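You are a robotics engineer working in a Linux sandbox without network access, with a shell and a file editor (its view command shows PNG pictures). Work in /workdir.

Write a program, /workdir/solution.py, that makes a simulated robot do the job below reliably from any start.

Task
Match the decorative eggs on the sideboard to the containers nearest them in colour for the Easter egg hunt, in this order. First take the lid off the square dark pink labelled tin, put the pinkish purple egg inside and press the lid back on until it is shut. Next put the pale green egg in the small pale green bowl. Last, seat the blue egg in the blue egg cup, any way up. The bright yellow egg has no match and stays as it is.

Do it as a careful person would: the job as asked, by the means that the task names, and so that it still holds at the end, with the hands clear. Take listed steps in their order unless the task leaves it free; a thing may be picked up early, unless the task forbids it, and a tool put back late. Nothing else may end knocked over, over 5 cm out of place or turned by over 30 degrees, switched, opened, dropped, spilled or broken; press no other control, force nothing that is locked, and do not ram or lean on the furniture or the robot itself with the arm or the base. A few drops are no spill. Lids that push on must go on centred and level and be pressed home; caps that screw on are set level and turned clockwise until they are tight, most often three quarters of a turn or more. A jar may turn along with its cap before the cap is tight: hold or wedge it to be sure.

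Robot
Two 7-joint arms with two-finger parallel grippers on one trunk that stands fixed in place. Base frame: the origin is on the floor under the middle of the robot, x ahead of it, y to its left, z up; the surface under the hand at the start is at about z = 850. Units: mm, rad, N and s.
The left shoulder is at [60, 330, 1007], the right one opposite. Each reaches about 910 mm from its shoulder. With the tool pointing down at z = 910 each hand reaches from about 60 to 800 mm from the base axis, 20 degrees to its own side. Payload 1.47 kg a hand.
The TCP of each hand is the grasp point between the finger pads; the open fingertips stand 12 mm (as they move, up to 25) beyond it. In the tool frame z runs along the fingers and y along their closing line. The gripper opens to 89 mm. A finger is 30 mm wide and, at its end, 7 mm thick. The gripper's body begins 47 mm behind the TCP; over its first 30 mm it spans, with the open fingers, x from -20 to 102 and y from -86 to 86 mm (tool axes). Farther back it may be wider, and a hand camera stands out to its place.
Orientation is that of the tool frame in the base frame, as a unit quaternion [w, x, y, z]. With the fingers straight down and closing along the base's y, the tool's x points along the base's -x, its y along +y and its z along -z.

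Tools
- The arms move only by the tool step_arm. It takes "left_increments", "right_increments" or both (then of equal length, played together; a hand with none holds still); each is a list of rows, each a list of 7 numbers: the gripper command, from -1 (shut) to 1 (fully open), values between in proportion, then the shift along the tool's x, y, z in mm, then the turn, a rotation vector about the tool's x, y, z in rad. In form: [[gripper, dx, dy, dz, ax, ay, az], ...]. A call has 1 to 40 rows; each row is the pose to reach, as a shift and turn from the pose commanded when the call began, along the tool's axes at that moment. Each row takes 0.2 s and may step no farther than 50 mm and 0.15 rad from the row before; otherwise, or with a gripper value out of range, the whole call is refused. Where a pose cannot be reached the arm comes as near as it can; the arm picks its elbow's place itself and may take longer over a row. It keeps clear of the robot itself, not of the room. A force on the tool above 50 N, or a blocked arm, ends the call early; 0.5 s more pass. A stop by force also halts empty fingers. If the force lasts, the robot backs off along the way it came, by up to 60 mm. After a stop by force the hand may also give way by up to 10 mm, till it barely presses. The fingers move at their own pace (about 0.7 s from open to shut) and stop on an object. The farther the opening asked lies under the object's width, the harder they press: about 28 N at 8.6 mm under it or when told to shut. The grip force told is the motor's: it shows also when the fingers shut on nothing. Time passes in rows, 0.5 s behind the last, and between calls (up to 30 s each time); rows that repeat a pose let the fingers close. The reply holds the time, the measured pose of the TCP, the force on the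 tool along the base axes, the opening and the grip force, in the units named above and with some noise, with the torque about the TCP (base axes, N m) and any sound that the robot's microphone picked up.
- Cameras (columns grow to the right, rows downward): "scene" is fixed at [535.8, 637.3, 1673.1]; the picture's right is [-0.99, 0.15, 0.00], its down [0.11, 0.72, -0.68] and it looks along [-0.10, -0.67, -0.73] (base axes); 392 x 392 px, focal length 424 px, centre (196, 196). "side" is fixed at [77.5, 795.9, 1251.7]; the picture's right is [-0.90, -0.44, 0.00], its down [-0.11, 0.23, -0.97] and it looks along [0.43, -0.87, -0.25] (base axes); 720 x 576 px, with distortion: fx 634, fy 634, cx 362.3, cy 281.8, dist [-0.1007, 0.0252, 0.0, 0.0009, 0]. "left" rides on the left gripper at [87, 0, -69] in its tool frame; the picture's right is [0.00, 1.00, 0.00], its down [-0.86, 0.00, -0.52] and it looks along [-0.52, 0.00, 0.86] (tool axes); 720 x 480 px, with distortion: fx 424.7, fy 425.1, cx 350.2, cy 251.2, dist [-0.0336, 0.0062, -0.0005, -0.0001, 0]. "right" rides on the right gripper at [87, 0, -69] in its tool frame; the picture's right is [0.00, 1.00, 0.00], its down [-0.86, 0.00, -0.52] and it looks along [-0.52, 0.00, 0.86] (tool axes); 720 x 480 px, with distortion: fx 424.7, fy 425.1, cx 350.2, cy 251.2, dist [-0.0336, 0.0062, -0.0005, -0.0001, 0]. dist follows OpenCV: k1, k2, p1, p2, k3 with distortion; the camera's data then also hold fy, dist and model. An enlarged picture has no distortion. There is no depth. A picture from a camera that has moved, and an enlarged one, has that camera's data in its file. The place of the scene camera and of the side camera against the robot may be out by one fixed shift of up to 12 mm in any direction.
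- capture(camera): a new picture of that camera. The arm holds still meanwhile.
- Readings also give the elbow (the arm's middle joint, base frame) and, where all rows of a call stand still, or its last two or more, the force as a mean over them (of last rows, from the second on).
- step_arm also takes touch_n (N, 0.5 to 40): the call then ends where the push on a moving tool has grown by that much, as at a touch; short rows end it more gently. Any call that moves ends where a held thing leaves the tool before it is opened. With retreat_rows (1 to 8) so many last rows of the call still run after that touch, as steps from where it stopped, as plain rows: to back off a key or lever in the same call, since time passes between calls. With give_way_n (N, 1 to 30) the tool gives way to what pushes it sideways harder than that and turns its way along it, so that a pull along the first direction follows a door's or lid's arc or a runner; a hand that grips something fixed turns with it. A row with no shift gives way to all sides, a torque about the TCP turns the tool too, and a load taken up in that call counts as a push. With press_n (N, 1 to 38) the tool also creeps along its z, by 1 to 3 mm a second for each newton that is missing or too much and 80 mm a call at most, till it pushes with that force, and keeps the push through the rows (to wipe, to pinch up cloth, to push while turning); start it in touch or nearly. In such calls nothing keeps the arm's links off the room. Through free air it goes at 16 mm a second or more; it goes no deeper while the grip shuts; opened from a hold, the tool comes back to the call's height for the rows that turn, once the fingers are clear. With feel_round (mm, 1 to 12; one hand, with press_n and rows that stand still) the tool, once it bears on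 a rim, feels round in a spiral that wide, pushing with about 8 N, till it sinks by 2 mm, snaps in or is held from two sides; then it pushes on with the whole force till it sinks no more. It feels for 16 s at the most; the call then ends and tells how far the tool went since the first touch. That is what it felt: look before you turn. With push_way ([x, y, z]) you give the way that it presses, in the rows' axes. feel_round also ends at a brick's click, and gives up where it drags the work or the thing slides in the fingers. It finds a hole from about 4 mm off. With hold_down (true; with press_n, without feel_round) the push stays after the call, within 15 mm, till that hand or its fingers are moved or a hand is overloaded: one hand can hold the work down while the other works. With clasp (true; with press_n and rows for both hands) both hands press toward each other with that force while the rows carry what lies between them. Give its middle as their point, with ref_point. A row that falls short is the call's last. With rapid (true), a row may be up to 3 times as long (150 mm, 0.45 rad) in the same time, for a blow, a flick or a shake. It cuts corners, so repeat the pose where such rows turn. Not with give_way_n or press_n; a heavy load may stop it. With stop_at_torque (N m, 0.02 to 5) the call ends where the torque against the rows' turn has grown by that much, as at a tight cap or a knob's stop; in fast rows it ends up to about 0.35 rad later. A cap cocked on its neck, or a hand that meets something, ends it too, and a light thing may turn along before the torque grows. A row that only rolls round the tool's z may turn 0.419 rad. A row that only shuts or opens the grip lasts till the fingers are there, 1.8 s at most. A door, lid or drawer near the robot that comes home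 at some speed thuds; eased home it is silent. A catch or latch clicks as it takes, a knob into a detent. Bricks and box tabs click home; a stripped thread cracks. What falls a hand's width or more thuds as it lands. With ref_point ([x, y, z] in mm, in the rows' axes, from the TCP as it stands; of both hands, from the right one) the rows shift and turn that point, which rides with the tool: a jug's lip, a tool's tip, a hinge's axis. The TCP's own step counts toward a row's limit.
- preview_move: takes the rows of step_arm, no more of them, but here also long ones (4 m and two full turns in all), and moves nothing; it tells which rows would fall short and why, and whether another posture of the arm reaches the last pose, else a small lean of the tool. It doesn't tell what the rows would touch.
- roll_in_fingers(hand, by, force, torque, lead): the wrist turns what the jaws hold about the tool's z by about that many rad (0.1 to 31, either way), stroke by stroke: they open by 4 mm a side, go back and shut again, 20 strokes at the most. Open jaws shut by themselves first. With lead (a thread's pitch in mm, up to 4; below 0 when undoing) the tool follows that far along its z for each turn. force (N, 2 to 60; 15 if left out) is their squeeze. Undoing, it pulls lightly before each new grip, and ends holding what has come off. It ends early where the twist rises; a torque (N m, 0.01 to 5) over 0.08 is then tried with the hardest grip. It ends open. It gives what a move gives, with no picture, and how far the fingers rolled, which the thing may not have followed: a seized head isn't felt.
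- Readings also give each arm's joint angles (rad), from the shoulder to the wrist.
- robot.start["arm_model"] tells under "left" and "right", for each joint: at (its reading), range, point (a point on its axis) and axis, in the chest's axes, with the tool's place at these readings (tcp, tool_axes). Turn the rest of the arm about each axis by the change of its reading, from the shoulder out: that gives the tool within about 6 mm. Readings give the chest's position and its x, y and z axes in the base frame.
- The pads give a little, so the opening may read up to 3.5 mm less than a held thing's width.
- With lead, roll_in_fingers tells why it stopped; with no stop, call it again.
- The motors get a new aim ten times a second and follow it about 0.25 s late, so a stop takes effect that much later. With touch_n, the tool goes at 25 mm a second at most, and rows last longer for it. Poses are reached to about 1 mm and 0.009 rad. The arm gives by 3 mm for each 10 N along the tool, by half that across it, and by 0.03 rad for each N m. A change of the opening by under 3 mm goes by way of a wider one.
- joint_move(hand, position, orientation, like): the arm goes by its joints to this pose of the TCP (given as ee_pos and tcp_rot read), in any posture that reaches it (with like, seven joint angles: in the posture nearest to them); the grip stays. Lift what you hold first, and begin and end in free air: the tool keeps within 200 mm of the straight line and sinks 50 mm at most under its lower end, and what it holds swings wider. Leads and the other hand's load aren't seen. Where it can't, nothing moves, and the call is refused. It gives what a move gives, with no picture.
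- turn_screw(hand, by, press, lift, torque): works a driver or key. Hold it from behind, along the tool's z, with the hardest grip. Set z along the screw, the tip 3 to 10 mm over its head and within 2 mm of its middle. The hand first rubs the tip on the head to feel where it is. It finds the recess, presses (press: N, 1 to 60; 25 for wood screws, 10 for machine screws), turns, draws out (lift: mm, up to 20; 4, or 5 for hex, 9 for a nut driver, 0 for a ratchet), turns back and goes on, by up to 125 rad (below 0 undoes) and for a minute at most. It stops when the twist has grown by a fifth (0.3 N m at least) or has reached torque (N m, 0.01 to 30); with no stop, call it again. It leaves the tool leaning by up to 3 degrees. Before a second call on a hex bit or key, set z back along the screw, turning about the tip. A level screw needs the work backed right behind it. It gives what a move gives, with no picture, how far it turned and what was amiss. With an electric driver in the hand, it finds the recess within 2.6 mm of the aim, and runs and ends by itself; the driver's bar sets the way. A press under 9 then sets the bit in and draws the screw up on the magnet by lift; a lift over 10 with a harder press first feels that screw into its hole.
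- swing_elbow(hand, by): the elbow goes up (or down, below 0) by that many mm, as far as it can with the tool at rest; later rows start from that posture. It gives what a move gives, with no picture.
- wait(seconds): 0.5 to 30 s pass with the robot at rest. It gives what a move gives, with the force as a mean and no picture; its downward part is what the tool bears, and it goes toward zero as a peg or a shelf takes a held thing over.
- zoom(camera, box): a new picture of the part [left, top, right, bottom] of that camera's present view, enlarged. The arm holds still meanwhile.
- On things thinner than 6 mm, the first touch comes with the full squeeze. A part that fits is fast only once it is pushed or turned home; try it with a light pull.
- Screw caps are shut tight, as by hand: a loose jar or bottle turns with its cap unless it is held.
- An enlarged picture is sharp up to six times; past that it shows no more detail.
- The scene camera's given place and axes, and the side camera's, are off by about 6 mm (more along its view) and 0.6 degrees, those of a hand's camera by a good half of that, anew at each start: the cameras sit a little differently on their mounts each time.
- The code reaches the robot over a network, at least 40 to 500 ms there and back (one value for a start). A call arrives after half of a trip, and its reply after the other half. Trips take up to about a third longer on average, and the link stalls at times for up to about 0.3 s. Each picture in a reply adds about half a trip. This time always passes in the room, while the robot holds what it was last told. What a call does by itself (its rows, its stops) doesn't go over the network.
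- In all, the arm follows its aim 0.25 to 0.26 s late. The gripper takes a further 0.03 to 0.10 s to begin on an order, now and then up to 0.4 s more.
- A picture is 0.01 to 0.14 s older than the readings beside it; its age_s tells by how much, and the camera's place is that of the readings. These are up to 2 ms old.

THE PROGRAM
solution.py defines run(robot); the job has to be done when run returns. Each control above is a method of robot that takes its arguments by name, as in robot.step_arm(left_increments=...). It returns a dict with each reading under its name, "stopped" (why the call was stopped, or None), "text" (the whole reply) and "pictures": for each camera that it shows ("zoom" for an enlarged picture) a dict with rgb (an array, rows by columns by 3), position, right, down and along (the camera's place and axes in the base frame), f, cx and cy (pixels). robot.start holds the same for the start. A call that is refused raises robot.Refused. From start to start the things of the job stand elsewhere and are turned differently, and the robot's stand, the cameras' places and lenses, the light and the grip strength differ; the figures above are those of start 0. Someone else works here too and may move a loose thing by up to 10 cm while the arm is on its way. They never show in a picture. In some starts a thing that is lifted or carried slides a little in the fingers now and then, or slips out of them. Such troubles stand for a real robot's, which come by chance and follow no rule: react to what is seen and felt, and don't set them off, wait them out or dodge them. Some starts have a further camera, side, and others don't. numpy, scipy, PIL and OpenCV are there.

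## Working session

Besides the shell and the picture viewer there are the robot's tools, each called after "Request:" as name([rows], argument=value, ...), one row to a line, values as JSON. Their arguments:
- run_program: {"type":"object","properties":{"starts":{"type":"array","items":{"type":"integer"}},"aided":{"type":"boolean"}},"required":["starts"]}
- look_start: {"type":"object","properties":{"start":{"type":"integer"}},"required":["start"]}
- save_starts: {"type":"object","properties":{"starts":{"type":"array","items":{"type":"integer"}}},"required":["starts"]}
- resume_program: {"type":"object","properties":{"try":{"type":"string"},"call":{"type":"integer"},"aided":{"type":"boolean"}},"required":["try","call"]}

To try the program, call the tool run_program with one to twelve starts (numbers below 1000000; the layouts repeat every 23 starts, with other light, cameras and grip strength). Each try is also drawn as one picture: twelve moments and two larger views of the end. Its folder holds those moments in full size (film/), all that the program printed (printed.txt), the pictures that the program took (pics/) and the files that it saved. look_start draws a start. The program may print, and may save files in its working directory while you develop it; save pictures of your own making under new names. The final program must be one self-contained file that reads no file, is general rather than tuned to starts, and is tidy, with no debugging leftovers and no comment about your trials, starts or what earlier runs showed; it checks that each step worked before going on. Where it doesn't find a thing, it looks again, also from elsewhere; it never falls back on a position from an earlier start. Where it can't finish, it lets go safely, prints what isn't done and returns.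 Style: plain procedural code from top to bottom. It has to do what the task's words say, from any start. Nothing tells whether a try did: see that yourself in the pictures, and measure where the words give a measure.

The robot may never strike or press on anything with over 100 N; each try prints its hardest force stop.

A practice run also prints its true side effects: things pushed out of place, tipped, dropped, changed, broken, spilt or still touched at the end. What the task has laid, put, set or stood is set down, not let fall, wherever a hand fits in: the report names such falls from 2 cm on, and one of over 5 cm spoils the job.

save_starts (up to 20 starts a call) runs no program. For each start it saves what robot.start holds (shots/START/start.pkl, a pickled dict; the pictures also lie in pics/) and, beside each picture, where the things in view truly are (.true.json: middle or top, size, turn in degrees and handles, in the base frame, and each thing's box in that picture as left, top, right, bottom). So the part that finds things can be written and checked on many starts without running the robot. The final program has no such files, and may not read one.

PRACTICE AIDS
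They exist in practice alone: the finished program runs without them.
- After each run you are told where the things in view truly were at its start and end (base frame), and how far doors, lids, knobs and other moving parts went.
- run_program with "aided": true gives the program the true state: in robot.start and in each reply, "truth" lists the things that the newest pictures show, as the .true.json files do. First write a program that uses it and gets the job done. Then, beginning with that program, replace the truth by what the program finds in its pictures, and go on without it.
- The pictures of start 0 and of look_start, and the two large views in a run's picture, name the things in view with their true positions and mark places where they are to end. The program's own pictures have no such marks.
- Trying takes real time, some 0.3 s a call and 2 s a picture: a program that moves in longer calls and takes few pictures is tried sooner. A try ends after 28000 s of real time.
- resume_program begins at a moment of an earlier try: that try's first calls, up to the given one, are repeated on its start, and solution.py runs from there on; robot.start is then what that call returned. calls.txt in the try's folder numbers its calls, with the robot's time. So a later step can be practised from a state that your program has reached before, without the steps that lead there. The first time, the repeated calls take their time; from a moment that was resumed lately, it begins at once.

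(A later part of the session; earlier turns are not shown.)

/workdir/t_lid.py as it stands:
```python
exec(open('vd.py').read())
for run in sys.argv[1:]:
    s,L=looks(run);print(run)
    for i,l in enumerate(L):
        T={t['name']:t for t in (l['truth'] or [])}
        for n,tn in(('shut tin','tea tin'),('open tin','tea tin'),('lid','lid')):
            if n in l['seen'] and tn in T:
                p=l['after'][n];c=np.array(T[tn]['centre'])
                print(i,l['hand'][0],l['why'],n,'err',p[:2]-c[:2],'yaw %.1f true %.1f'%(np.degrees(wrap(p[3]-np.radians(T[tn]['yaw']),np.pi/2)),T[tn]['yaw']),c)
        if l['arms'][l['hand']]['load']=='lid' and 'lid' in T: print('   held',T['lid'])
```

Request:
run_program(starts=[7,3,4,5,6,8,9,10], aided=true)

```text
start 7: the program ran to its end; ended at 287 s after 164 calls; force stops 0; side effects: none; picture: runs/018_start7/film.png
truly, at the start (base frame, mm): tea tin middle [455.0, -215.0, 906.0], turned 126.0 degrees; decorative egg middle [443.0, 150.0, 868.0], turned -180.0 degrees; decorative egg middle [687.0, -216.0, 872.0], turned -163.0 degrees; small bowl middle [653.0, 96.0, 873.0], turned 158.0 degrees; decorative egg middle [513.0, 50.0, 868.0], turned -180.0 degrees; egg cup middle [432.0, 49.0, 881.0], turned 150.0 degrees; lid middle [455.0, -215.0, 957.0], turned 126.0 degrees; table lamp switch middle [494.0, -470.0, 942.0], slid to -0.0 (shut 0.0, open 2.0)
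truly, at the end (base frame, mm): tea tin middle [456.0, -214.0, 906.0], turned 127.0 degrees; decorative egg middle [443.0, -205.0, 872.0], turned 170.0 degrees; decorative egg middle [631.0, 82.0, 873.0], turned -72.0 degrees; small bowl middle [653.0, 96.0, 873.0], turned 158.0 degrees; decorative egg middle [432.0, 49.0, 904.0], turned -44.0 degrees; egg cup middle [432.0, 49.0, 881.0], turned 151.0 degrees; lid middle [456.0, -214.0, 957.0], turned 127.0 degrees; teapot lid middle [536.0, 347.0, 979.0], turned -120.0 degrees
truly, parts that move: table lamp switch slides from 0 (shut) to 2 (open) mm: -0 at the start, -0 to -0 on the way, -0 at the end; top right sideboard drawer slides from 0 (shut) to 338 (open) mm: 0 at the start, 0 to 0 on the way, 0 at the end; top left sideboard drawer slides from 0 (shut) to 338 (open) mm: 0 at the start, 0 to 0 on the way, 0 at the end; kettle switch turns from 0 (shut) to 14 (open) degrees: 0 at the start, 0 to 0 on the way, 0 at the end; kettle lid turns from 0 (shut) to 82 (open) degrees: -0 at the start, -0 to -0 on the way, -0 at the end
[286] The job is done.
[286] cpu 47 calls 164 taps 11

start 3: the program ran to its end; ended at 282 s after 144 calls; force stops 0; side effects: none; picture: runs/018_start3/film.png
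truly, at the start (base frame, mm): tea tin middle [346.0, -154.0, 906.0], turned -83.0 degrees; decorative egg middle [343.0, 200.0, 868.0], turned -180.0 degrees; decorative egg middle [498.0, -67.0, 872.0], turned -94.0 degrees; small bowl middle [579.0, 138.0, 873.0], turned -13.0 degrees; decorative egg middle [413.0, 100.0, 868.0], turned -180.0 degrees; egg cup middle [478.0, -156.0, 881.0], turned 17.0 degrees; lid middle [346.0, -154.0, 957.0], turned -83.0 degrees; teapot lid middle [436.0, 397.0, 979.0], turned -120.0 degrees; table lamp switch middle [394.0, -420.0, 942.0], slid to -0.0 (shut 0.0, open 2.0); table lamp middle [478.0, -420.0, 1060.0], turned -90.0 degrees; decorative egg middle [603.0, 10.0, 875.0], turned -180.0 degrees; teapot middle [438.0, 400.0, 909.0], turned -120.0 degrees
truly, at the end (base frame, mm): tea tin middle [347.0, -153.0, 906.0], turned -82.0 degrees; decorative egg middle [359.0, -145.0, 872.0], turned 45.0 degrees; decorative egg middle [580.0, 167.0, 875.0], turned -45.0 degrees; small bowl middle [579.0, 138.0, 873.0], turned -13.0 degrees; decorative egg middle [477.0, -157.0, 905.0], turned -171.0 degrees; egg cup middle [478.0, -156.0, 881.0], turned 17.0 degrees; lid middle [347.0, -153.0, 957.0], turned 8.0 degrees; teapot lid middle [436.0, 397.0, 979.0], turned -120.0 degrees; table lamp switch middle [394.0, -420.0, 942.0], slid to -0.0 (shut 0.0, open 2.0)
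truly, parts that move: table lamp switch slides from 0 (shut) to 2 (open) mm: -0 at the start, -0 to -0 on the way, -0 at the end; top right sideboard drawer slides from 0 (shut) to 338 (open) mm: 0 at the start, 0 to 0 on the way, 0 at the end; top left sideboard drawer slides from 0 (shut) to 338 (open) mm: 0 at the start, 0 to 0 on the way, 0 at the end
[235] moved teapot 13
[280] moved teapot 13
[280] The job is done.
[280] cpu 45 calls 144 taps 5

start 4: the program ran to its end; ended at 304 s after 169 calls; force stops 1, the hardest at 58 N; side effects: tea tin was pushed out of place; tea tin/cap is still touched; picture: runs/018_start4/film.png
truly, at the start (base frame, mm): tea tin middle [449.0, -229.0, 906.0], turned -3.0 degrees; decorative egg middle [443.0, 150.0, 868.0], turned 180.0 degrees; decorative egg middle [607.0, -220.0, 872.0], turned 166.0 degrees; small bowl middle [695.0, 88.0, 873.0], turned -134.0 degrees; decorative egg middle [513.0, 50.0, 868.0], turned 180.0 degrees; egg cup middle [615.0, -59.0, 881.0], turned -101.0 degrees; lid middle [449.0, -229.0, 957.0], turned -3.0 degrees; table lamp switch middle [494.0, -470.0, 942.0], slid to -0.0 (shut 0.0, open 2.0); table lamp middle [578.0, -470.0, 1060.0], turned -90.0 degrees
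truly, at the end (base frame, mm): tea tin middle [452.0, -222.0, 1048.0], turned -3.0 degrees; decorative egg middle [449.0, -223.0, 1010.0], turned -151.0 degrees; decorative egg middle [607.0, -220.0, 872.0], turned 166.0 degrees; small bowl middle [695.0, 88.0, 873.0], turned -134.0 degrees; decorative egg middle [513.0, 50.0, 868.0], turned 180.0 degrees; egg cup middle [615.0, -59.0, 881.0], turned -101.0 degrees; lid middle [454.0, -200.0, 1094.0], turned -3.0 degrees; table lamp switch middle [494.0, -470.0, 942.0], slid to -0.0 (shut 0.0, open 2.0); table lamp middle [578.0, -470.0, 1060.0], turned -90.0 degrees; decorative egg middle [703.0, -40.0, 875.0], turned 180.0 degrees; top right sideboard drawer middle [505.0, -60.0, 669.0], slid to 0.0 (shut 0.0, open 338.0); teapot lid middle [536.0, 347.0, 979.0], turned -120.0 degrees
truly, parts that move: table lamp switch slides from 0 (shut) to 2 (open) mm: -0 at the start, -0 to -0 on the way, -0 at the end; top right sideboard drawer slides from 0 (shut) to 338 (open) mm: 0 at the start, 0 to 0 on the way, 0 at the end; top left sideboard drawer slides from 0 (shut) to 338 (open) mm: 0 at the start, 0 to 0 on the way, 0 at the end; kettle switch turns from 0 (shut) to 14 (open) degrees: 0 at the start, 0 to 0 on the way, 0 at the end
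[161] Trouble: the lid does not catch.
[172] Trouble: the right hand was stopped on its way.
[173] Trouble: the right hand fell short of its aim.
[200] Trouble: the left arm did not follow its route.
[258] moved yellow 14
[300] Trouble: the open tin is nowhere to be seen.
[300] Trouble: the right arm has no free way.
[300] Not done: the lid pressed back on; the green egg in the bowl; the blue egg in the egg cup.
[300] cpu 41 calls 169 taps 4

start 5: the program ran to its end; ended at 249 s after 137 calls; force stops 0; side effects: none; picture: runs/018_start5/film.png
truly, at the start (base frame, mm): tea tin middle [513.0, -62.0, 906.0], turned -98.0 degrees; decorative egg middle [443.0, 250.0, 868.0], turned 180.0 degrees; decorative egg middle [619.0, -167.0, 872.0], turned 17.0 degrees; small bowl middle [729.0, 201.0, 873.0], turned -105.0 degrees; decorative egg middle [513.0, 150.0, 868.0], turned 180.0 degrees; egg cup middle [617.0, 76.0, 881.0], turned 173.0 degrees; lid middle [513.0, -62.0, 957.0], turned -98.0 degrees; table lamp switch middle [494.0, -370.0, 942.0], slid to -0.0 (shut 0.0, open 2.0); teapot lid middle [536.0, 447.0, 979.0], turned -120.0 degrees; table lamp middle [578.0, -370.0, 1060.0], turned -90.0 degrees
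truly, at the end (base frame, mm): tea tin middle [513.0, -61.0, 906.0], turned -97.0 degrees; decorative egg middle [514.0, -53.0, 872.0], turned -140.0 degrees; decorative egg middle [706.0, 217.0, 875.0], turned 67.0 degrees; small bowl middle [729.0, 201.0, 873.0], turned -105.0 degrees; decorative egg middle [618.0, 77.0, 905.0], turned -73.0 degrees; egg cup middle [617.0, 76.0, 881.0], turned 173.0 degrees; table lamp switch middle [494.0, -370.0, 942.0], slid to -0.0 (shut 0.0, open 2.0)
truly, parts that move: table lamp switch slides from 0 (shut) to 2 (open) mm: -0 at the start, -0 to -0 on the way, -0 at the end; top right sideboard drawer slides from 0 (shut) to 338 (open) mm: 0 at the start, 0 to 0 on the way, 0 at the end; top left sideboard drawer slides from 0 (shut) to 338 (open) mm: 0 at the start, 0 to 0 on the way, 0 at the end
[248] The job is done.
[248] cpu 41 calls 137 taps 3

start 6: the program ran to its end; ended at 456 s after 254 calls; force stops 0; side effects: none; picture: runs/018_start6/film.png
truly, at the start (base frame, mm): tea tin middle [461.0, -211.0, 906.0], turned -119.0 degrees; decorative egg middle [443.0, 200.0, 868.0], turned 180.0 degrees; decorative egg middle [558.0, -201.0, 872.0], turned 75.0 degrees; small bowl middle [718.0, 140.0, 873.0], turned -148.0 degrees; decorative egg middle [513.0, 100.0, 868.0], turned 180.0 degrees; egg cup middle [408.0, 102.0, 881.0], turned -37.0 degrees; lid middle [461.0, -211.0, 957.0], turned -119.0 degrees; table lamp switch middle [494.0, -420.0, 942.0], slid to -0.0 (shut 0.0, open 2.0); table lamp middle [578.0, -420.0, 1060.0], turned -90.0 degrees
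truly, at the end (base frame, mm): tea tin middle [463.0, -211.0, 906.0], turned -119.0 degrees; decorative egg middle [453.0, -207.0, 872.0], turned -158.0 degrees; decorative egg middle [694.0, 129.0, 874.0], turned 146.0 degrees; small bowl middle [718.0, 140.0, 873.0], turned -148.0 degrees; decorative egg middle [410.0, 102.0, 905.0], turned -81.0 degrees; egg cup middle [408.0, 102.0, 881.0], turned -37.0 degrees; lid middle [463.0, -211.0, 957.0], turned -119.0 degrees
truly, parts that move: table lamp switch slides from 0 (shut) to 2 (open) mm: -0 at the start, -0 to -0 on the way, -0 at the end; top right sideboard drawer slides from 0 (shut) to 338 (open) mm: 0 at the start, 0 to 0 on the way, 0 at the end; top left sideboard drawer slides from 0 (shut) to 338 (open) mm: 0 at the start, 0 to 0 on the way, 0 at the end
[70] Trouble: the right arm did not follow its route.
[242] moved teapot 18
[336] Trouble: the cup does not stay where it was seen.
[454] The job is done.
[454] cpu 66 calls 254 taps 7

start 8: the program ran to its end; ended at 286 s after 183 calls; force stops 2, the hardest at 56 N; side effects: tea tin was pushed out of place; tea tin/cap is still touched; picture: runs/018_start8/film.png
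truly, at the start (base frame, mm): tea tin middle [461.0, -202.0, 906.0], turned -143.0 degrees; decorative egg middle [443.0, 200.0, 868.0], turned 180.0 degrees; decorative egg middle [640.0, -67.0, 872.0], turned -36.0 degrees; small bowl middle [646.0, 139.0, 873.0], turned 49.0 degrees; decorative egg middle [513.0, 100.0, 868.0], turned 180.0 degrees; egg cup middle [397.0, 118.0, 881.0], turned 30.0 degrees; lid middle [461.0, -202.0, 957.0], turned -143.0 degrees; teapot lid middle [536.0, 397.0, 979.0], turned -120.0 degrees; table lamp switch middle [494.0, -420.0, 942.0], slid to -0.0 (shut 0.0, open 2.0)
truly, at the end (base frame, mm): tea tin middle [409.0, -263.0, 913.0], turned -150.0 degrees; decorative egg middle [399.0, -258.0, 878.0], turned 140.0 degrees; decorative egg middle [640.0, -67.0, 872.0], turned -36.0 degrees; small bowl middle [646.0, 139.0, 873.0], turned 49.0 degrees; decorative egg middle [513.0, 100.0, 868.0], turned 180.0 degrees; egg cup middle [397.0, 118.0, 881.0], turned 30.0 degrees; lid middle [398.0, -269.0, 962.0], turned 120.0 degrees; table lamp switch middle [494.0, -420.0, 942.0], slid to -0.0 (shut 0.0, open 2.0); table lamp middle [578.0, -420.0, 1060.0], turned -90.0 degrees; top right sideboard drawer middle [505.0, -10.0, 669.0], slid to 0.0 (shut 0.0, open 338.0); decorative egg middle [703.0, 10.0, 875.0], turned 180.0 degrees; table lamp cord middle [730.0, -532.0, 872.0]
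truly, parts that move: table lamp switch slides from 0 (shut) to 2 (open) mm: -0 at the start, -0 to -0 on the way, -0 at the end; top right sideboard drawer slides from 0 (shut) to 338 (open) mm: 0 at the start, 0 to 0 on the way, 0 at the end; top left sideboard drawer slides from 0 (shut) to 338 (open) mm: 0 at the start, 0 to 0 on the way, 0 at the end; kettle lid turns from 0 (shut) to 82 (open) degrees: -0 at the start, -0 to -0 on the way, -0 at the end; kettle switch turns from 0 (shut) to 14 (open) degrees: 0 at the start, 0 to 0 on the way, 0 at the end
[159] Trouble: the lid does not catch.
[170] Trouble: the right hand was stopped on its way.
[172] Trouble: the right hand fell short of its aim.
[212] Trouble: the open tin is nowhere to be seen.
[280] Trouble: the open tin is nowhere to be seen.
[286] Trouble: the right arm did not follow its route.
[286] Not done: the lid pressed back on; the green egg in the bowl; the blue egg in the egg cup.
[286] cpu 40 calls 183 taps 18

start 9: the program ran to its end; ended at 249 s after 141 calls; force stops 0; side effects: none; picture: runs/018_start9/film.png
truly, at the start (base frame, mm): tea tin middle [352.0, -153.0, 906.0], turned -117.0 degrees; decorative egg middle [393.0, 250.0, 868.0], turned -180.0 degrees; decorative egg middle [507.0, -207.0, 872.0], turned -83.0 degrees; small bowl middle [618.0, 175.0, 873.0], turned -97.0 degrees; decorative egg middle [463.0, 150.0, 868.0], turned -180.0 degrees; egg cup middle [527.0, -33.0, 881.0], turned 131.0 degrees; lid middle [352.0, -153.0, 957.0], turned -117.0 degrees; table lamp switch middle [444.0, -370.0, 942.0], slid to -0.0 (shut 0.0, open 2.0); table lamp middle [528.0, -370.0, 1060.0], turned -90.0 degrees; teapot lid middle [486.0,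 447.0, 979.0], turned -120.0 degrees; decorative egg middle [653.0, 60.0, 875.0], turned -180.0 degrees
truly, at the end (base frame, mm): tea tin middle [352.0, -153.0, 906.0], turned -117.0 degrees; decorative egg middle [349.0, -137.0, 872.0], turned 123.0 degrees; decorative egg middle [610.0, 162.0, 873.0], turned -18.0 degrees; small bowl middle [618.0, 175.0, 873.0], turned -97.0 degrees; decorative egg middle [528.0, -34.0, 905.0], turned 168.0 degrees; egg cup middle [527.0, -33.0, 881.0], turned 131.0 degrees; lid middle [352.0, -153.0, 957.0], turned -117.0 degrees; table lamp switch middle [444.0, -370.0, 942.0], slid to -0.0 (shut 0.0, open 2.0)
truly, parts that move: table lamp switch slides from 0 (shut) to 2 (open) mm: -0 at the start, -0 to -0 on the way, -0 at the end; top right sideboard drawer slides from 0 (shut) to 338 (open) mm: 0 at the start, 0 to 0 on the way, 0 at the end; top left sideboard drawer slides from 0 (shut) to 338 (open) mm: 0 at the start, 0 to 0 on the way, 0 at the end
[215] moved teapot 13
[249] moved teapot 13
[249] The job is done.
[249] cpu 46 calls 141 taps 5

start 10: the program ran to its end; ended at 269 s after 174 calls; force stops 0; side effects: none; picture: runs/018_start10/film.png
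truly, at the start (base frame, mm): tea tin middle [405.0, -115.0, 906.0], turned -58.0 degrees; decorative egg middle [393.0, 200.0, 868.0], turned 180.0 degrees; decorative egg middle [561.0, -249.0, 872.0], turned 67.0 degrees; small bowl middle [637.0, 148.0, 873.0], turned -113.0 degrees; decorative egg middle [463.0, 100.0, 868.0], turned 180.0 degrees; egg cup middle [544.0, -114.0, 881.0], turned -72.0 degrees; lid middle [405.0, -115.0, 957.0], turned -58.0 degrees; teapot lid middle [486.0, 397.0, 979.0], turned -120.0 degrees; table lamp switch middle [444.0, -420.0, 942.0], slid to -0.0 (shut 0.0, open 2.0); decorative egg middle [653.0, 10.0, 875.0], turned 180.0 degrees; table lamp middle [528.0, -420.0, 1060.0], turned -90.0 degrees; teapot middle [488.0, 400.0, 909.0], turned -120.0 degrees
truly, at the end (base frame, mm): tea tin middle [404.0, -115.0, 906.0], turned -58.0 degrees; decorative egg middle [397.0, -103.0, 872.0], turned -171.0 degrees; decorative egg middle [624.0, 132.0, 873.0], turned -167.0 degrees; small bowl middle [637.0, 148.0, 873.0], turned -113.0 degrees; decorative egg middle [544.0, -116.0, 905.0], turned -178.0 degrees; egg cup middle [544.0, -114.0, 881.0], turned -72.0 degrees; lid middle [404.0, -115.0, 957.0], turned -58.0 degrees; teapot lid middle [486.0, 397.0, 979.0], turned -120.0 degrees; table lamp switch middle [444.0, -420.0, 942.0], slid to -0.0 (shut 0.0, open 2.0)
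truly, parts that move: table lamp switch slides from 0 (shut) to 2 (open) mm: -0 at the start, -0 to -0 on the way, -0 at the end; top right sideboard drawer slides from 0 (shut) to 338 (open) mm: 0 at the start, 0 to 0 on the way, 0 at the end; top left sideboard drawer slides from 0 (shut) to 338 (open) mm: 0 at the start, 0 to 0 on the way, 0 at the end
[110] moved green 15
[268] The job is done.
[268] cpu 47 calls 174 taps 27
```

```bash
cd /workdir; c(){ sed -e 's/; the commanded pose now.*//' | cut -c1-230; }; awk '$1>135 && $1<205' runs/018_start4/log.txt | c; echo; awk '$1>135 && $1<175' runs/018_start8/log.txt | c
```

```text
 135.6 72 set_fingers r [454.3 -82.5 868.1] e [ 0.7 -0.   1.4] F [ 0.  -0.3  1. ] w 81.6
 137.0 73 withdraw r [454.4 -82.3 895. ] e [0.8 0.2 0.3] F [ 0.8  0.5 -0.6] w 81.6
 138.6 74 withdraw r [453.5 -85.7 932.3] e [ 0.6 -0.6  0.6] F [0.2 0.7 0. ] w 81.6
 138.6 LOOK 15 r take_up blue0 hold [ 1.8 -0.3 18.1] d [ 1.3 -0.   0. ] [-0.  0.  0.]
 140.9 76 approach r [ 378.5 -109.8  961.5] e [-0.1 -0.5 -0.6] F [-0.3 -0.2  0. ] w 81.6
 142.4 77 approach r [ 450.9 -274.2 1061.5] e [-0.2 -0.1  0.4] F [ 0.2 -0.1  0.1] w 81.6
 142.4 LOOK 16 r approach open3 gree4 hold [ 2.1 -0.3 18.1] d [ 0.2 -0.   0. ] [ 0.  0. -0.]
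 145.5 79 burden r [ 451.1 -273.7 1061.3] e [-0.   0.4  0.2] F [0.4 0.5 0.4] w 81.6
 149.3 80 press_lid r [ 451.5 -230.8  987.6] e [0.4 0.2 0.5] F [ 0.2  0.9 -0.3] w 81.6
 152.1 81 press_lid r [ 452.4 -230.9  971.2] e [1.3 0.1 0.1] F [-0.2  0.5 -1. ] w 81.6
 156.4 82 press_lid r [ 452.6 -229.9  958.1] e [1.5 1.1 7. ] F [-3.3 -0.5 14.3] w 81.6 heard: snap
 160.8 83 press_lid r [ 453. -229.  939.] e [1.9 2.  7.9] F [-4.5  0.2 15.4] w 80.4
 160.8 PRINT Trouble: the lid does not catch.
 162.8 84 withdraw r [ 450.4 -231.4  995.2] e [-0.7 -0.4 -0.9] F [-0.5  0.1 -2.8] w 80.4
 164.7 85 withdraw r [ 451.1 -275.2 1060.6] e [-0.  -1.1 -0.5] F [ 0.4  0.3 -2.9] w 80.4
 170.5 87 lay_down r [428.7 -65.3 926.8] e [4.4 2.  8.7] F [ 1.5 -1.2 14. ] w 82.9
 171.8 88 lay_down r [432.  -61.  926.6] e [ 7.7  6.3 44.5] F [-1.7 -0.8  4.6] w 82.9 stopped in row 3 (right hand): the force on the tool passed its limit at 58 N (the readings are from after the stop); the commanded pose is now 
 171.8 PRINT Trouble: the right hand was stopped on its way.
 173.2 89 withdraw r [428.6 -63.1 926.8] e [4.3 4.2 8.7] F [ 4.5  4.  16. ] w 82.9
 173.2 PRINT Trouble: the right hand fell short of its aim.
 173.2 LOOK 17 l overview bowl1 teap0 blue2 yell2
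 173.2 LOOK 18 r overview hold [-2.2 -0.3 19.7] d [-4.3  0.   1.6] [ 0.  27.2  0. ]
 180.7 93 approach r [ 452.4 -209.7 1066.3] e [-0.1  0.7 -1. ] F [-0.8 -0.3 -1.4] w 82.7
 180.7 LOOK 19 r approach LOST open tin gree1 hold [-7.2 -0.3 20.7] d [-5.  0.  1.] [-0.  17.2  0. ]
 180.7 LOOK 20 l overview bowl0 teap0 blue1 gree4 yell1
 180.7 LOOK 21 r overview gree4 hold [-7.3 -0.3 20.7] d [-0.1 -0.   0. ] [-0. -0. -0.]
 185.7 97 inspect l [ 371.6   88.3 1200.9] e [ 0.  -0.3  0.3] F [ 1.1  0.4 -0.5] w 88.7
 187.3 98 inspect l [ 540.5   23.4 1078.2] e [ 0.   0.5 -0.7] F [ 0.2 -0.6  0.2] w 88.7
 188.4 99 inspect l [ 538.8  -79.4 1057.7] e [0.3 0.3 0.4] F [-0.1 -1.3 -0.4] w 88.7
 188.4 LOOK 22 l inspect lamp3 gree4
 191.7 101 inspect l [ 484.4  292.  1097.4] e [-0.9  0.4  0.1] F [-0.6  0.   0.3] w 88.7
 193.2 102 inspect l [ 356.6   31.9 1091.4] e [ 0.4 -0.2 -0.3] F [-0.3  0.1  0.8] w 88.7
 194.7 103 inspect l [ 113.8  -69.6 1050.2] e [ 0.1  0.  -0.1] F [-0.1 -0.2  0.1] w 88.7
 196.5 104 inspect l [ 181.8  -68.7 1003.1] e [ 0.2 -0.5 -0.1] F [ 0.  -1.1  0.4] w 88.7
 198.3 105 inspect l [262.2 -99.7 988.7] e [ 0.3 -0.4  0.2] F [-0.8  0.6 -0.1] w 88.7
 200.3 106 inspect l [ 314.8 -169.8 1008.3] e [-0.2 -0.4 -0.2] F [-0.7 -0.1 -0.8] w 88.7
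 200.3 PRINT Trouble: the left arm did not follow its route.

 136.7 83 press_lid r [ 459.1 -203.1  980. ] e [-0.1  0.2  9.8] F [0.7 0.1 0.4] w 81.6 stopped in row 6 (right hand): touch
 138.0 84 press_lid r [ 456.9 -201.7  986. ] e [-0.7 -0.5 -0.2] F [-0.4  0.5  0.9] w 81.6
 139.8 85 press_lid r [ 457.3 -201.9  980.1] e [-0.3 -0.7  9.9] F [-0.6  0.   0.1] w 81.6 stopped in row 6 (right hand): touch
 141.1 86 press_lid r [ 458.3 -202.5  986.5] e [-0.1 -0.2  0.3] F [ 0.3  0.1 -0.5] w 81.6
 142.9 87 press_lid r [ 458.5 -202.2  980.2] e [ 0.1  0.1 10. ] F [-0.5 -0.5  1.2] w 81.6 stopped in row 6 (right hand): touch
 144.2 88 press_lid r [ 458.3 -202.6  986.7] e [-0.1 -0.3  0.5] F [ 0.2  0.5 -0.2] w 81.6
 146.1 89 press_lid r [ 458.7 -202.8  979.9] e [ 0.3 -0.5  9.7] F [ 0.7 -0.4  1. ] w 81.6 stopped in row 6 (right hand): touch
 147.4 90 press_lid r [ 459.5 -202.6  986.2] e [-0.8 -0.1 -0. ] F [ 0.1 -0.2 -1.1] w 81.6
 150.1 91 press_lid r [ 459.6 -202.2  970.3] e [-0.7  0.3  0.1] F [-0.1  0.8 -0.3] w 81.6
 154.4 92 press_lid r [ 461.4 -201.1  960.7] e [ 1.1  1.4 10.5] F [-2.7 -1.2 16. ] w 81.6 heard: snap
 158.7 93 press_lid r [ 462.7 -200.2  942.3] e [ 2.4  2.3 12.1] F [-0.3  1.  16.8] w 81.3
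 158.7 PRINT Trouble: the lid does not catch.
 160.5 94 withdraw r [ 457.8 -201.7  995. ] e [-0.6  0.6 -0.2] F [-0.3  0.3 -2.6] w 81.3
 162.4 95 withdraw r [ 427.3 -227.  1060.4] e [-1.1  0.7  0.2] F [ 0.3  0.8 -2.7] w 81.3
 168.0 97 lay_down r [369.3   2.6 926.8] e [12.1  1.8 26.4] F [  8.3 -11.1  36.8] w 82.7
 169.0 98 lay_down r [418.6 -43.3 926.8] e [0.6 4.1 9.6] F [-4.   2.4 13.5] w 82.7
 170.3 99 lay_down r [422.6 -40.  926.7] e [ 4.6  7.4 45.5] F [-0.3  0.4  0.6] w 82.9 stopped in row 4 (right hand): the force on the tool passed its limit at 56 N (the readings are from after the stop); the commanded pose is now 
 170.3 PRINT Trouble: the right hand was stopped on its way.
 171.6 100 withdraw r [421.3 -44.  926.6] e [3.3 3.4 9.4] F [ 2.5  4.8 11.7] w 82.9
 171.6 PRINT Trouble: the right hand fell short of its aim.
 171.6 LOOK 17 l overview bowl7 teap0 cup3 blue7 yell0
 171.6 LOOK 18 r overview hold [11.6  0.7 21.3] d [10.7  0.   4.1] [ -0. -15.  -0.]
```

```bash
cd /workdir && python3 t_lid.py 018_start{7,3,4,5,6,8,9,10} | grep -v -e overview | awk '/018/ || /approach/ || /held/' | cut -c1-150 | sed -e "s/'size.*'yaw'/yaw/" | awk 'NR<95'
```

```text
018_start7
2 r approach shut tin err [0.57 0.13] yaw 0.5 true 126.0 [ 455. -215.  906.]
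   held {'name': 'lid', 'centre': [455.0, -213.0, 1023.0], yaw: 127.0, 'tilt': 0, 'foot_top_z': [1014.0, 1032.0]}
9 r approach open tin err [0.03 0.5 ] yaw -0.2 true 127.0 [ 455. -215.  906.]
9 r approach lid err [-1.29 -1.  ] yaw 1.2 true 120.0 [570. -92. 859.]
14 r approach lid err [ 0.83 -0.06] yaw 0.2 true 120.0 [570. -92. 859.]
   held {'name': 'lid', 'centre': [567.0, -89.0, 924.0], yaw: 118.0, 'tilt': 0, 'foot_top_z': [915.0, 933.0]}
16 r approach open tin err [0.71 1.97] yaw -0.5 true 127.0 [ 455. -215.  906.]
   held {'name': 'lid', 'centre': [482.0, -245.0, 1052.0], yaw: 128.0, 'tilt': 0, 'foot_top_z': [1043.0, 1061.0]}
018_start3
2 r approach shut tin err [0.27 0.19] yaw 0.9 true -83.0 [ 346. -154.  906.]
   held {'name': 'lid', 'centre': [347.0, -155.0, 1022.0], yaw: -83.0, 'tilt': 0, 'foot_top_z': [1013.0, 1031.0]}
9 l approach open tin err [-0.6  -0.02] yaw -0.6 true -82.0 [ 347. -154.  906.]
9 l approach lid err [ 0.58 -1.16] yaw -0.9 true -30.0 [322.  -3. 859.]
14 r approach lid err [0.06 0.53] yaw -0.1 true -30.0 [322.  -3. 859.]
   held {'name': 'lid', 'centre': [321.0, -3.0, 924.0], yaw: -30.0, 'tilt': 1, 'foot_top_z': [915.0, 933.0]}
16 r approach open tin err [0.62 0.3 ] yaw -0.4 true -82.0 [ 347. -154.  906.]
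   held {'name': 'lid', 'centre': [388.0, -149.0, 1052.0], yaw: 7.0, 'tilt': 1, 'foot_top_z': [1043.0, 1062.0]}
32 l approach shut tin err [0.39 1.12] yaw 5.3 true -82.0 [ 347. -153.  906.]
018_start4
2 r approach shut tin err [ 0.57 -0.71] yaw -0.0 true -3.0 [ 449. -229.  906.]
   held {'name': 'lid', 'centre': [451.0, -232.0, 1023.0], yaw: -4.0, 'tilt': 0, 'foot_top_z': [1014.0, 1032.0]}
9 r approach open tin err [ 0.4  -0.62] yaw -0.2 true -3.0 [ 450. -229.  906.]
9 r approach lid err [ 0.87 -1.86] yaw 0.2 true 60.0 [453. -82. 859.]
14 r approach lid err [ 0.62 -0.48] yaw -0.7 true 60.0 [453. -82. 859.]
   held {'name': 'lid', 'centre': [452.0, -85.0, 923.0], yaw: 61.0, 'tilt': 0, 'foot_top_z': [914.0, 932.0]}
16 r approach open tin err [0.91 0.08] yaw -0.1 true -3.0 [ 450. -229.  906.]
   held {'name': 'lid', 'centre': [451.0, -273.0, 1052.0], yaw: 0.0, 'tilt': 0, 'foot_top_z': [1043.0, 1061.0]}
   held {'name': 'lid', 'centre': [428.0, -67.0, 958.0], yaw: 0.0, 'tilt': 1, 'foot_top_z': [948.0, 967.0]}
   held {'name': 'lid', 'centre': [453.0, -199.0, 1095.0], yaw: -3.0, 'tilt': 26, 'foot_top_z': [1068.0, 1121.0]}
   held {'name': 'lid', 'centre': [454.0, -199.0, 1095.0], yaw: -3.0, 'tilt': 26, 'foot_top_z': [1069.0, 1122.0]}
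   held {'name': 'lid', 'centre': [454.0, -199.0, 1095.0], yaw: -3.0, 'tilt': 26, 'foot_top_z': [1068.0, 1121.0]}
   held {'name': 'lid', 'centre': [454.0, -199.0, 1095.0], yaw: -3.0, 'tilt': 26, 'foot_top_z': [1068.0, 1121.0]}
   held {'name': 'lid', 'centre': [454.0, -200.0, 1094.0], yaw: -3.0, 'tilt': 26, 'foot_top_z': [1067.0, 1120.0]}
018_start5
2 r approach shut tin err [ 0.37 -0.57] yaw 0.9 true -98.0 [513. -62. 906.]
   held {'name': 'lid', 'centre': [511.0, -64.0, 1021.0], yaw: -98.0, 'tilt': 0, 'foot_top_z': [1011.0, 1030.0]}
9 l approach open tin err [ 0.58 -0.6 ] yaw 0.8 true -97.0 [513. -62. 906.]
9 l approach lid err [1.38 0.75] yaw -0.1 true -120.0 [ 420. -213.  859.]
14 r approach lid err [-1.39  0.59] yaw -0.3 true -120.0 [ 420. -213.  859.]
   held {'name': 'lid', 'centre': [422.0, -215.0, 925.0], yaw: -121.0, 'tilt': 0, 'foot_top_z': [915.0, 934.0]}
16 r approach open tin err [-0.94  0.28] yaw -1.0 true -97.0 [513. -62. 906.]
   held {'name': 'lid', 'centre': [536.0, -65.0, 1053.0], yaw: -98.0, 'tilt': 1, 'foot_top_z': [1043.0, 1063.0]}
018_start6
2 r approach shut tin err [-0.12  0.02] yaw 0.8 true -119.0 [ 461. -211.  906.]
   held {'name': 'lid', 'centre': [462.0, -211.0, 1023.0], yaw: -120.0, 'tilt': 0, 'foot_top_z': [1014.0, 1032.0]}
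9 r approach open tin err [0.51 0.44] yaw -0.4 true -118.0 [ 461. -211.  906.]
14 r approach lid err [-0.09  0.91] yaw -0.3 true -90.0 [516. -60. 859.]
   held {'name': 'lid', 'centre': [526.0, -58.0, 924.0], yaw: -89.0, 'tilt': 0, 'foot_top_z': [914.0, 933.0]}
16 r approach open tin err [1.05 0.16] yaw -0.8 true -118.0 [ 461. -209.  906.]
   held {'name': 'lid', 'centre': [484.0, -222.0, 1054.0], yaw: -119.0, 'tilt': 2, 'foot_top_z': [1043.0, 1065.0]}
20 r approach shut tin err [0.71 0.19] yaw 2.4 true -119.0 [ 463. -211.  906.]
018_start8
2 r approach shut tin err [-1.18 -0.28] yaw -0.1 true -143.0 [ 461. -202.  906.]
   held {'name': 'lid', 'centre': [461.0, -204.0, 1022.0], yaw: -142.0, 'tilt': 0, 'foot_top_z': [1013.0, 1031.0]}
9 r approach open tin err [-0.25 -0.3 ] yaw -0.2 true -143.0 [ 460. -202.  906.]
14 r approach lid err [-0.08 -0.88] yaw 0.4 true -120.0 [419. -23. 859.]
   held {'name': 'lid', 'centre': [420.0, -26.0, 924.0], yaw: -119.0, 'tilt': 0, 'foot_top_z': [915.0, 933.0]}
16 r approach open tin err [-0.56 -0.34] yaw 0.0 true -143.0 [ 460. -202.  906.]
   held {'name': 'lid', 'centre': [428.0, -228.0, 1052.0], yaw: 128.0, 'tilt': 0, 'foot_top_z': [1043.0, 1062.0]}
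   held {'name': 'lid', 'centre': [418.0, -49.0, 957.0], yaw: 150.0, 'tilt': 0, 'foot_top_z': [948.0, 966.0]}
   held {'name': 'lid', 'centre': [386.0, -257.0, 1075.0], yaw: 127.0, 'tilt': 15, 'foot_top_z': [1056.0, 1095.0]}
   held {'name': 'lid', 'centre': [386.0, -257.0, 1075.0], yaw: 127.0, 'tilt': 15, 'foot_top_z': [1056.0, 1094.0]}
   held {'name': 'lid', 'centre': [386.0, -256.0, 1075.0], yaw: 127.0, 'tilt': 15, 'foot_top_z': [1055.0, 1094.0]}
   held {'name': 'lid', 'centre': [386.0, -256.0, 1075.0], yaw: 127.0, 'tilt': 15, 'foot_top_z': [1055.0, 1094.0]}
   held {'name': 'lid', 'centre': [386.0, -256.0, 1073.0], yaw: 127.0, 'tilt': 15, 'foot_top_z': [1054.0, 1093.0]}
018_start9
2 r approach shut tin err [ 1.32 -1.46] yaw -0.5 true -117.0 [ 352. -153.  906.]
   held {'name': 'lid', 'centre': [349.0, -152.0, 1022.0], yaw: -116.0, 'tilt': 0, 'foot_top_z': [1012.0, 1031.0]}
9 l approach open tin err [-0.64 -1.1 ] yaw 0.1 true -117.0 [ 352. -153.  906.]
9 l approach lid err [ 0.31 -2.24] yaw 0.3 true -90.0 [371.  28. 859.]
14 r approach lid err [ 0.85 -1.  ] yaw 0.5 true -90.0 [371.  28. 859.]
   held {'name': 'lid', 'centre': [373.0, 29.0, 924.0], yaw: -88.0, 'tilt': 0, 'foot_top_z': [915.0, 933.0]}
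16 r approach open tin err [ 0.56 -0.74] yaw 0.3 true -117.0 [ 352. -153.  906.]
   held {'name': 'lid', 'centre': [390.0, -170.0, 1052.0], yaw: -117.0, 'tilt': 0, 'foot_top_z': [1043.0, 1061.0]}
018_start10
2 r approach shut tin err [ 0.35 -0.17] yaw 0.8 true -58.0 [ 405. -115.  906.]
   held {'name': 'lid', 'centre': [405.0, -116.0, 1023.0], yaw: -57.0, 'tilt': 0, 'foot_top_z': [1014.0, 1032.0]}
9 l approach open tin err [ 0.2  -0.03] yaw -0.1 true -58.0 [ 405. -115.  906.]
14 r approach lid err [-0.19  0.11] yaw -1.1 true -90.0 [ 376. -266.  859.]
   held {'name': 'lid', 'centre': [376.0, -268.0, 924.0], yaw: -91.0, 'tilt': 0, 'foot_top_z': [915.0, 933.0]}
16 r approach open tin err [0.31 0.22] yaw 0.8 true -58.0 [ 405. -115.  906.]
   held {'name': 'lid', 'centre': [427.0, -104.0, 1058.0], yaw: -57.0, 'tilt': 0, 'foot_top_z': [1049.0, 1067.0]}
```

```bash
cd /workdir && c(){ sed -e 's/; the commanded pose now.*//' | cut -c1-200; }; for s in 7 3 5 6 9 10; do grep -B2 -A5 'snap' runs/018_start$s/log.txt | c | sed -n '2,6p'; echo; done; awk '$1>60 && $1<80' runs/018_start6/log.txt | c; awk '$1>225 && $1<345' runs/018_start6/log.txt | grep -v park | c
```

```text
 154.1 87 press_lid r [ 455.6 -214.7  970.7] e [-0.2 -0.2  0.7] F [-0.7 -0.7  0.6] w 81.8
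 157.2 88 press_lid r [ 456.2 -214.5  964.9] e [ 0.4 -0.  14.9] F [-1.1 -0.4 -0.1] w 81.8 heard: snap stopped in row 12 (right hand): touch
 158.9 89 lid_is_fast r [ 455.4 -214.9  968.4] e [-0.8 -0.4 -0.5] F [-0.3  1.2 -2.9] w 81.8
 161.2 90 burden r [ 455.5 -214.9  968.3] e [-0.7 -0.4 -0.6] F [-0.5 -0.5 -2.9] w 81.8
 163.8 91 lid_is_fast r [ 455.9 -213.8  964.9] e [-0.3  0.7  6. ] F [-0.8  0.3  0. ] w 81.8 stopped in row 10 (right hand): touch

 153.3 79 press_lid r [ 348.8 -153.1  969.3] e [ 0.6  0.3 -0.4] F [-0.6  0.1  0.3] w 81.5
 156.6 80 press_lid r [ 349.3 -152.8  964.1] e [ 1.1  0.6 14.4] F [0.  0.7 0.1] w 81.5 heard: snap stopped in row 12 (right hand): touch
 158.4 81 lid_is_fast r [ 347.4 -152.8  968.1] e [-1.9  0.   0. ] F [-0.6  0.5 -3.5] w 81.5
 160.9 82 burden r [ 347.4 -152.8  968. ] e [-1.9  0.  -0.1] F [-0.1  0.2 -2.3] w 81.5
 163.7 83 lid_is_fast r [ 348.8 -153.1  964.5] e [-0.5 -0.3  6.4] F [-0.6  0.   0.8] w 81.5 stopped in row 10 (right hand): touch

 136.4 74 press_lid r [513.2 -61.4 976.6] e [ 0.5  0.4 -0.2] F [ 0.5 -0.3  0. ] w 81.6
 139.8 75 press_lid r [513.6 -61.6 971.9] e [ 0.9  0.2 15.1] F [-0.6 -0.2  0.2] w 81.6 heard: snap stopped in row 14 (right hand): touch
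 141.5 76 lid_is_fast r [513.4 -61.9 974.5] e [-0.2 -0.3 -1.4] F [-0.2  0.1 -2.1] w 81.6
 143.8 77 burden r [513.4 -61.9 974.5] e [-0.2 -0.3 -1.4] F [-0.3 -0.1 -3.2] w 81.6
 146.4 78 lid_is_fast r [513.3 -61.3 972.1] e [-0.3  0.3  6.2] F [-0.6 -0.6  0.8] w 81.6 stopped in row 10 (right hand): touch

 153.8 79 press_lid r [ 464.3 -212.1  977.2] e [ 0.3 -1.1  0.8] F [ 0.7 -0.2  1.4] w 81.8
 157.1 80 press_lid r [ 465.  -211.9  973.5] e [ 1.  -0.9 17.1] F [-0.4 -0.4  0.5] w 81.8 heard: snap stopped in row 12 (right hand): touch
 159.0 81 lid_is_fast r [ 464.2 -211.4  976.1] e [-0.8  0.5 -1.4] F [-0.4  0.5 -2.5] w 81.8
 161.4 82 burden r [ 464.2 -211.4  976.1] e [-0.8  0.5 -1.4] F [-0.7  0.1 -2.1] w 81.8
 164.4 83 lid_is_fast r [ 464.5 -211.4  973.3] e [-0.5  0.5  5.8] F [ 0.1  0.  -0.5] w 81.8 stopped in row 11 (right hand): touch

 142.4 81 press_lid r [ 352.4 -153.7  970.1] e [-0.3  0.1  0.6] F [ 0.6  0.2 -0.2] w 81.5
 145.5 82 press_lid r [ 353.1 -153.3  964.6] e [ 0.4  0.5 15.1] F [-0.9 -1.1  0.6] w 81.5 heard: snap stopped in row 12 (right hand): touch
 147.2 83 lid_is_fast r [ 352.5 -153.9  968. ] e [-0.6 -0.6 -0.6] F [-0.1 -0.6 -2.1] w 81.5
 149.4 84 burden r [ 352.5 -153.9  967.8] e [-0.6 -0.6 -0.8] F [-0.2 -0.3 -2.5] w 81.5
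 152.1 85 lid_is_fast r [ 352.6 -153.4  964.5] e [-0.5 -0.1  5.9] F [-0.2 -0.9  0.1] w 81.5 stopped in row 10 (right hand): touch

 152.9 98 press_lid r [ 403.9 -114.6  971.6] e [-0.5  0.5 -0.4] F [ 0.1  0.4 -0.7] w 81.7
 155.9 99 press_lid r [ 405.  -114.2  966.8] e [ 0.6  0.9 14.8] F [ 0.5 -0.2  0.9] w 81.7 heard: snap stopped in row 12 (right hand): touch
 157.5 100 lid_is_fast r [ 404.  -114.6  969.9] e [-1.  -0.4 -0.9] F [-0.1  0.  -2.8] w 81.7
 159.6 101 burden r [ 404.  -114.6  970. ] e [-1.  -0.4 -0.8] F [ 0.4 -0.5 -3.1] w 81.7
 162.2 102 lid_is_fast r [ 404.5 -114.1  967. ] e [-0.5  0.1  6.2] F [-0.3  0.2 -0.5] w 81.7 stopped in row 10 (right hand): touch

  61.2 31 withdraw r [516.6 -58.5 917.4] e [0.4 0.3 0.7] F [-0.1  0.4  0. ] w 88.8
  61.2 LOOK 4 r lay_down NEW lid [516.6 -60.3]
  64.5 33 park r [ 347.3    6.2 1116.6] e [-0.6  0.5  0.6] F [-1.   0.2 -0.2] w 88.8
  66.9 34 park r [ 219.2  -88.1 1248. ] e [-0.1 -0.1  0.4] F [ 0.4  0.  -0.1] w 88.8
  70.0 35 park r [ 229.8 -230.1 1270. ] e [-0.2 -0.1 -0. ] F [-0.8 -0.6 -0.1] w 88.8
  70.0 PRINT Trouble: the right arm did not follow its route.
  70.0 LOOK 5 l overview bowl0 teap1 cup2 lid1 pink3 blue4 gree6 yell4
  70.0 LOOK 6 r overview lamp0 cup2 open2 lid1 pink3 blue3 yell4
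 226.5 LOOK 25 l overview bowl4 teap1 cup2 blue3 yell4
 226.5 LOOK 26 r overview bowl4 lamp1 cup2 shut1 blue3
 238.2 119 set_fingers l [ 230.1  230.  1270.4] e [0.1 0.  0.4] F [ 0.7  0.  -0.5] w 62.1
 240.3 120 approach l [ 409.2  143.8 1155.7] e [ 0.  -0.3 -0.8] F [-0.6 -0.1 -0.3] w 62.1
 242.4 121 approach l [513.8  68.2 960.8] e [ 0.3  0.3 -0.7] F [ 0.2 -0.7 -0.2] w 62.1
 242.4 LOOK 27 l approach bowl2 teap MOVED 18 to [525.8 398.8] cup1 blue0
 245.1 123 pick_egg l [513.7  78.1 921. ] e [ 0.4 -0.5 -0.4] F [0.6 0.9 0.1] w 62.1
 247.8 124 pick_egg l [512.5  88.9 881.4] e [-0.6 -0.4  0.2] F [0.3 0.3 0.1] w 62.1
 249.6 125 set_fingers l [512.5  89.  881.4] e [-0.6 -0.3  0.2] F [-0.3 -0.7  1. ] w 37.6
 251.9 126 withdraw l [513.1  67.9 961.3] e [-0.4 -0.  -0.2] F [ 0.6  1.5 -0.2] w 37.6
 251.9 LOOK 28 l take_up bowl0 cup0 hold [ 0.7 -0.6 13.9] d [ 0.6 -0.   0. ] [ 0.  0. -0.]
 255.4 128 approach l [480.6 121.8 931.1] e [ 0.2 -0.1 -0.5] F [ 0.2 -0.3 -0.4] w 37.6
 257.4 129 approach l [489.6 150.  976.9] e [0.3 0.1 0.1] F [-0.1  0.3 -0.1] w 37.6
 257.4 LOOK 29 l approach hold [ 1.1 -0.  12.5] d [ 0.4  0.6 -1.4] [ 1.2 -6.2  0.1]
 257.4 LOOK 30 l overview hold [ 1.1 -0.  12.5] d [ 0.1  0.  -0. ] [-0. -0.  0.]
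 257.4 LOOK 31 r overview bowl2 lamp1 NEW cup [409.1 101.5] shut0
 262.8 133 approach l [ 471.   144.8 1021.2] e [ 0.2 -0.1 -0.4] F [-0.2  0.2  0.4] w 37.6
 264.4 134 approach l [ 435.7  157.9 1027.5] e [-0.1  0.5  0.4] F [ 0.8  0.1 -0.4] w 37.6
 266.1 135 approach l [384.5 192.2 976.3] e [-0.5  0.5 -0.5] F [-0.1  0.3 -0.2] w 37.6
 266.1 LOOK 32 l approach yell8 hold [ 1.1 -0.  12.5] d [ 0. -0. -0.] [-0.  0.  0.]
 266.1 LOOK 33 l overview yell0 hold [ 1.2 -0.  12.5] d [0. 0. 0.] [ 0. -0.  0.]
 266.1 LOOK 34 r overview bowl1 lamp0 NEW cup [409.2 101.6] shut0
 272.0 139 approach l [359.7 111.8 972.6] e [ 0.2 -0.7 -0.4] F [-0.2  0.  -0.4] w 37.6
 274.4 140 approach l [387.5  75.1 968.9] e [ 0.1 -0.1  0.2] F [0.1 0.5 0.3] w 37.6
 276.8 141 approach l [338.2 105.6 940.5] e [ 0.7 -0.2  0.5] F [ 0.7 -0.3 -0.7] w 37.6
 279.2 142 approach l [323.5  52.  973.7] e [ 0.3  0.1 -0. ] F [-1.2  0.  -0.6] w 37.6
 279.2 LOOK 35 l approach bowl5 teap9 yell5 hold [ 0.9 -0.  12.5] d [-0.2  0.  -0. ] [-0. -0. -0.]
 279.2 LOOK 36 l overview bowl0 teap0 yell0 hold [ 0.9 -0.  12.5] d [-0. -0.  0.] [0. 0. 0.]
 279.2 LOOK 37 r overview bowl5 lamp0 shut0
 283.7 146 inspect r [ 278.9 -116.5 1214.9] e [ 0.5 -0.3  0.2] F [0.3 0.4 0.3] w 44.3
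 285.3 147 inspect r [ 347.1  -54.  1152.8] e [ 0.1  0.3 -0.9] F [ 0.8 -0.5  0.1] w 44.3
 286.9 148 inspect r [ 431.1  -69.8 1086.8] e [ 0.4 -0.   0.6] F [-0.5  0.6 -1.6] w 44.3
 286.9 LOOK 38 r inspect bowl4 NEW cup [407.4 100.9] yell6
 294.9 153 approach l [337.2  30.5 973.5] e [ 0.  -0.2 -0.2] F [-0.3 -0.4 -0.2] w 37.6
 294.9 LOOK 39 l approach bowl1 teap1 yell4 hold [ 0.9 -0.  12.5] d [ 0. -0. -0.] [-0. -0. -0.]
 294.9 LOOK 40 l overview bowl0 teap0 yell0 hold [ 1.  -0.  12.5] d [ 0. -0. -0.] [ 0. -0. -0.]
 294.9 LOOK 41 r overview bowl3 lamp0 shut0
 299.6 157 inspect r [ 275.1 -114.1 1215.8] e [0.1 0.3 0.1] F [-0.2 -0.3  0.4] w 44.3
 301.2 158 inspect r [ 343.4  -51.7 1154.8] e [-0.2 -0.1 -0.1] F [ 0.1 -0.1  0.6] w 44.3
 302.8 159 inspect r [ 430.8  -70.2 1086.1] e [ 0.1 -0.4 -0.1] F [-0.2 -0.9  0.2] w 44.3
 302.8 LOOK 42 r inspect bowl4 NEW cup [407.3 101.3] yell4
 310.9 164 approach l [357.9  15.2 973.9] e [ 0.3 -0.1  0.2] F [-0.1  0.6 -0.2] w 37.6
 310.9 LOOK 43 l approach bowl1 teap1 hold [ 1.  -0.  12.5] d [0. 0. 0.] [ 0. -0.  0.]
 310.9 LOOK 44 l overview bowl1 teap0 hold [ 1.  -0.  12.5] d [0. 0. 0.] [ 0. -0.  0.]
 310.9 LOOK 45 r overview bowl4 lamp0 shut0
 315.6 168 inspect r [ 416.1 -201.7 1330.7] e [-0.2 -0.2  0.3] F [ 0.3  0.7 -0.7] w 44.3
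 317.6 169 inspect r [ 517.  -160.6 1432.2] e [0.3 0.8 0.8] F [ 0.6 -0.7  0.3] w 44.3
 319.6 170 inspect r [ 535.   -56.  1436.3] e [ 0.   0.2 -0.3] F [-0.6  0.2 -0.1] w 44.3
 321.6 171 inspect r [ 508.    11.7 1283.2] e [ 0.2  0.3 -0.3] F [-0.5  0.3 -0.5] w 44.3
 323.6 172 inspect r [ 431.2  -69.8 1087. ] e [ 0.5 -0.   0.8] F [0.2 0.8 0.2] w 44.3
 323.6 LOOK 46 r inspect bowl4 NEW cup [406.9 101.5] yell0
 336.1 179 approach l [381.4   5.  973.3] e [ 0.2 -0.6 -0.4] F [-0.3 -0.6 -0.2] w 37.6
 336.1 LOOK 47 l approach bowl3 teap1 hold [ 1.  -0.  12.5] d [-0. -0. -0.] [-0.  0. -0.]
 336.1 PRINT Trouble: the cup does not stay where it was seen.
 336.1 LOOK 48 l overview bowl0 teap0 hold [ 1.  -0.  12.5] d [ 0. -0.  0.] [-0.  0. -0.]
 336.1 LOOK 49 r overview lamp0
 336.1 LOOK 50 l overview bowl0 teap0 hold [ 1.  -0.  12.5] d [ 0. -0.  0.] [-0.  0. -0.]
 336.1 LOOK 51 r overview lamp0
```

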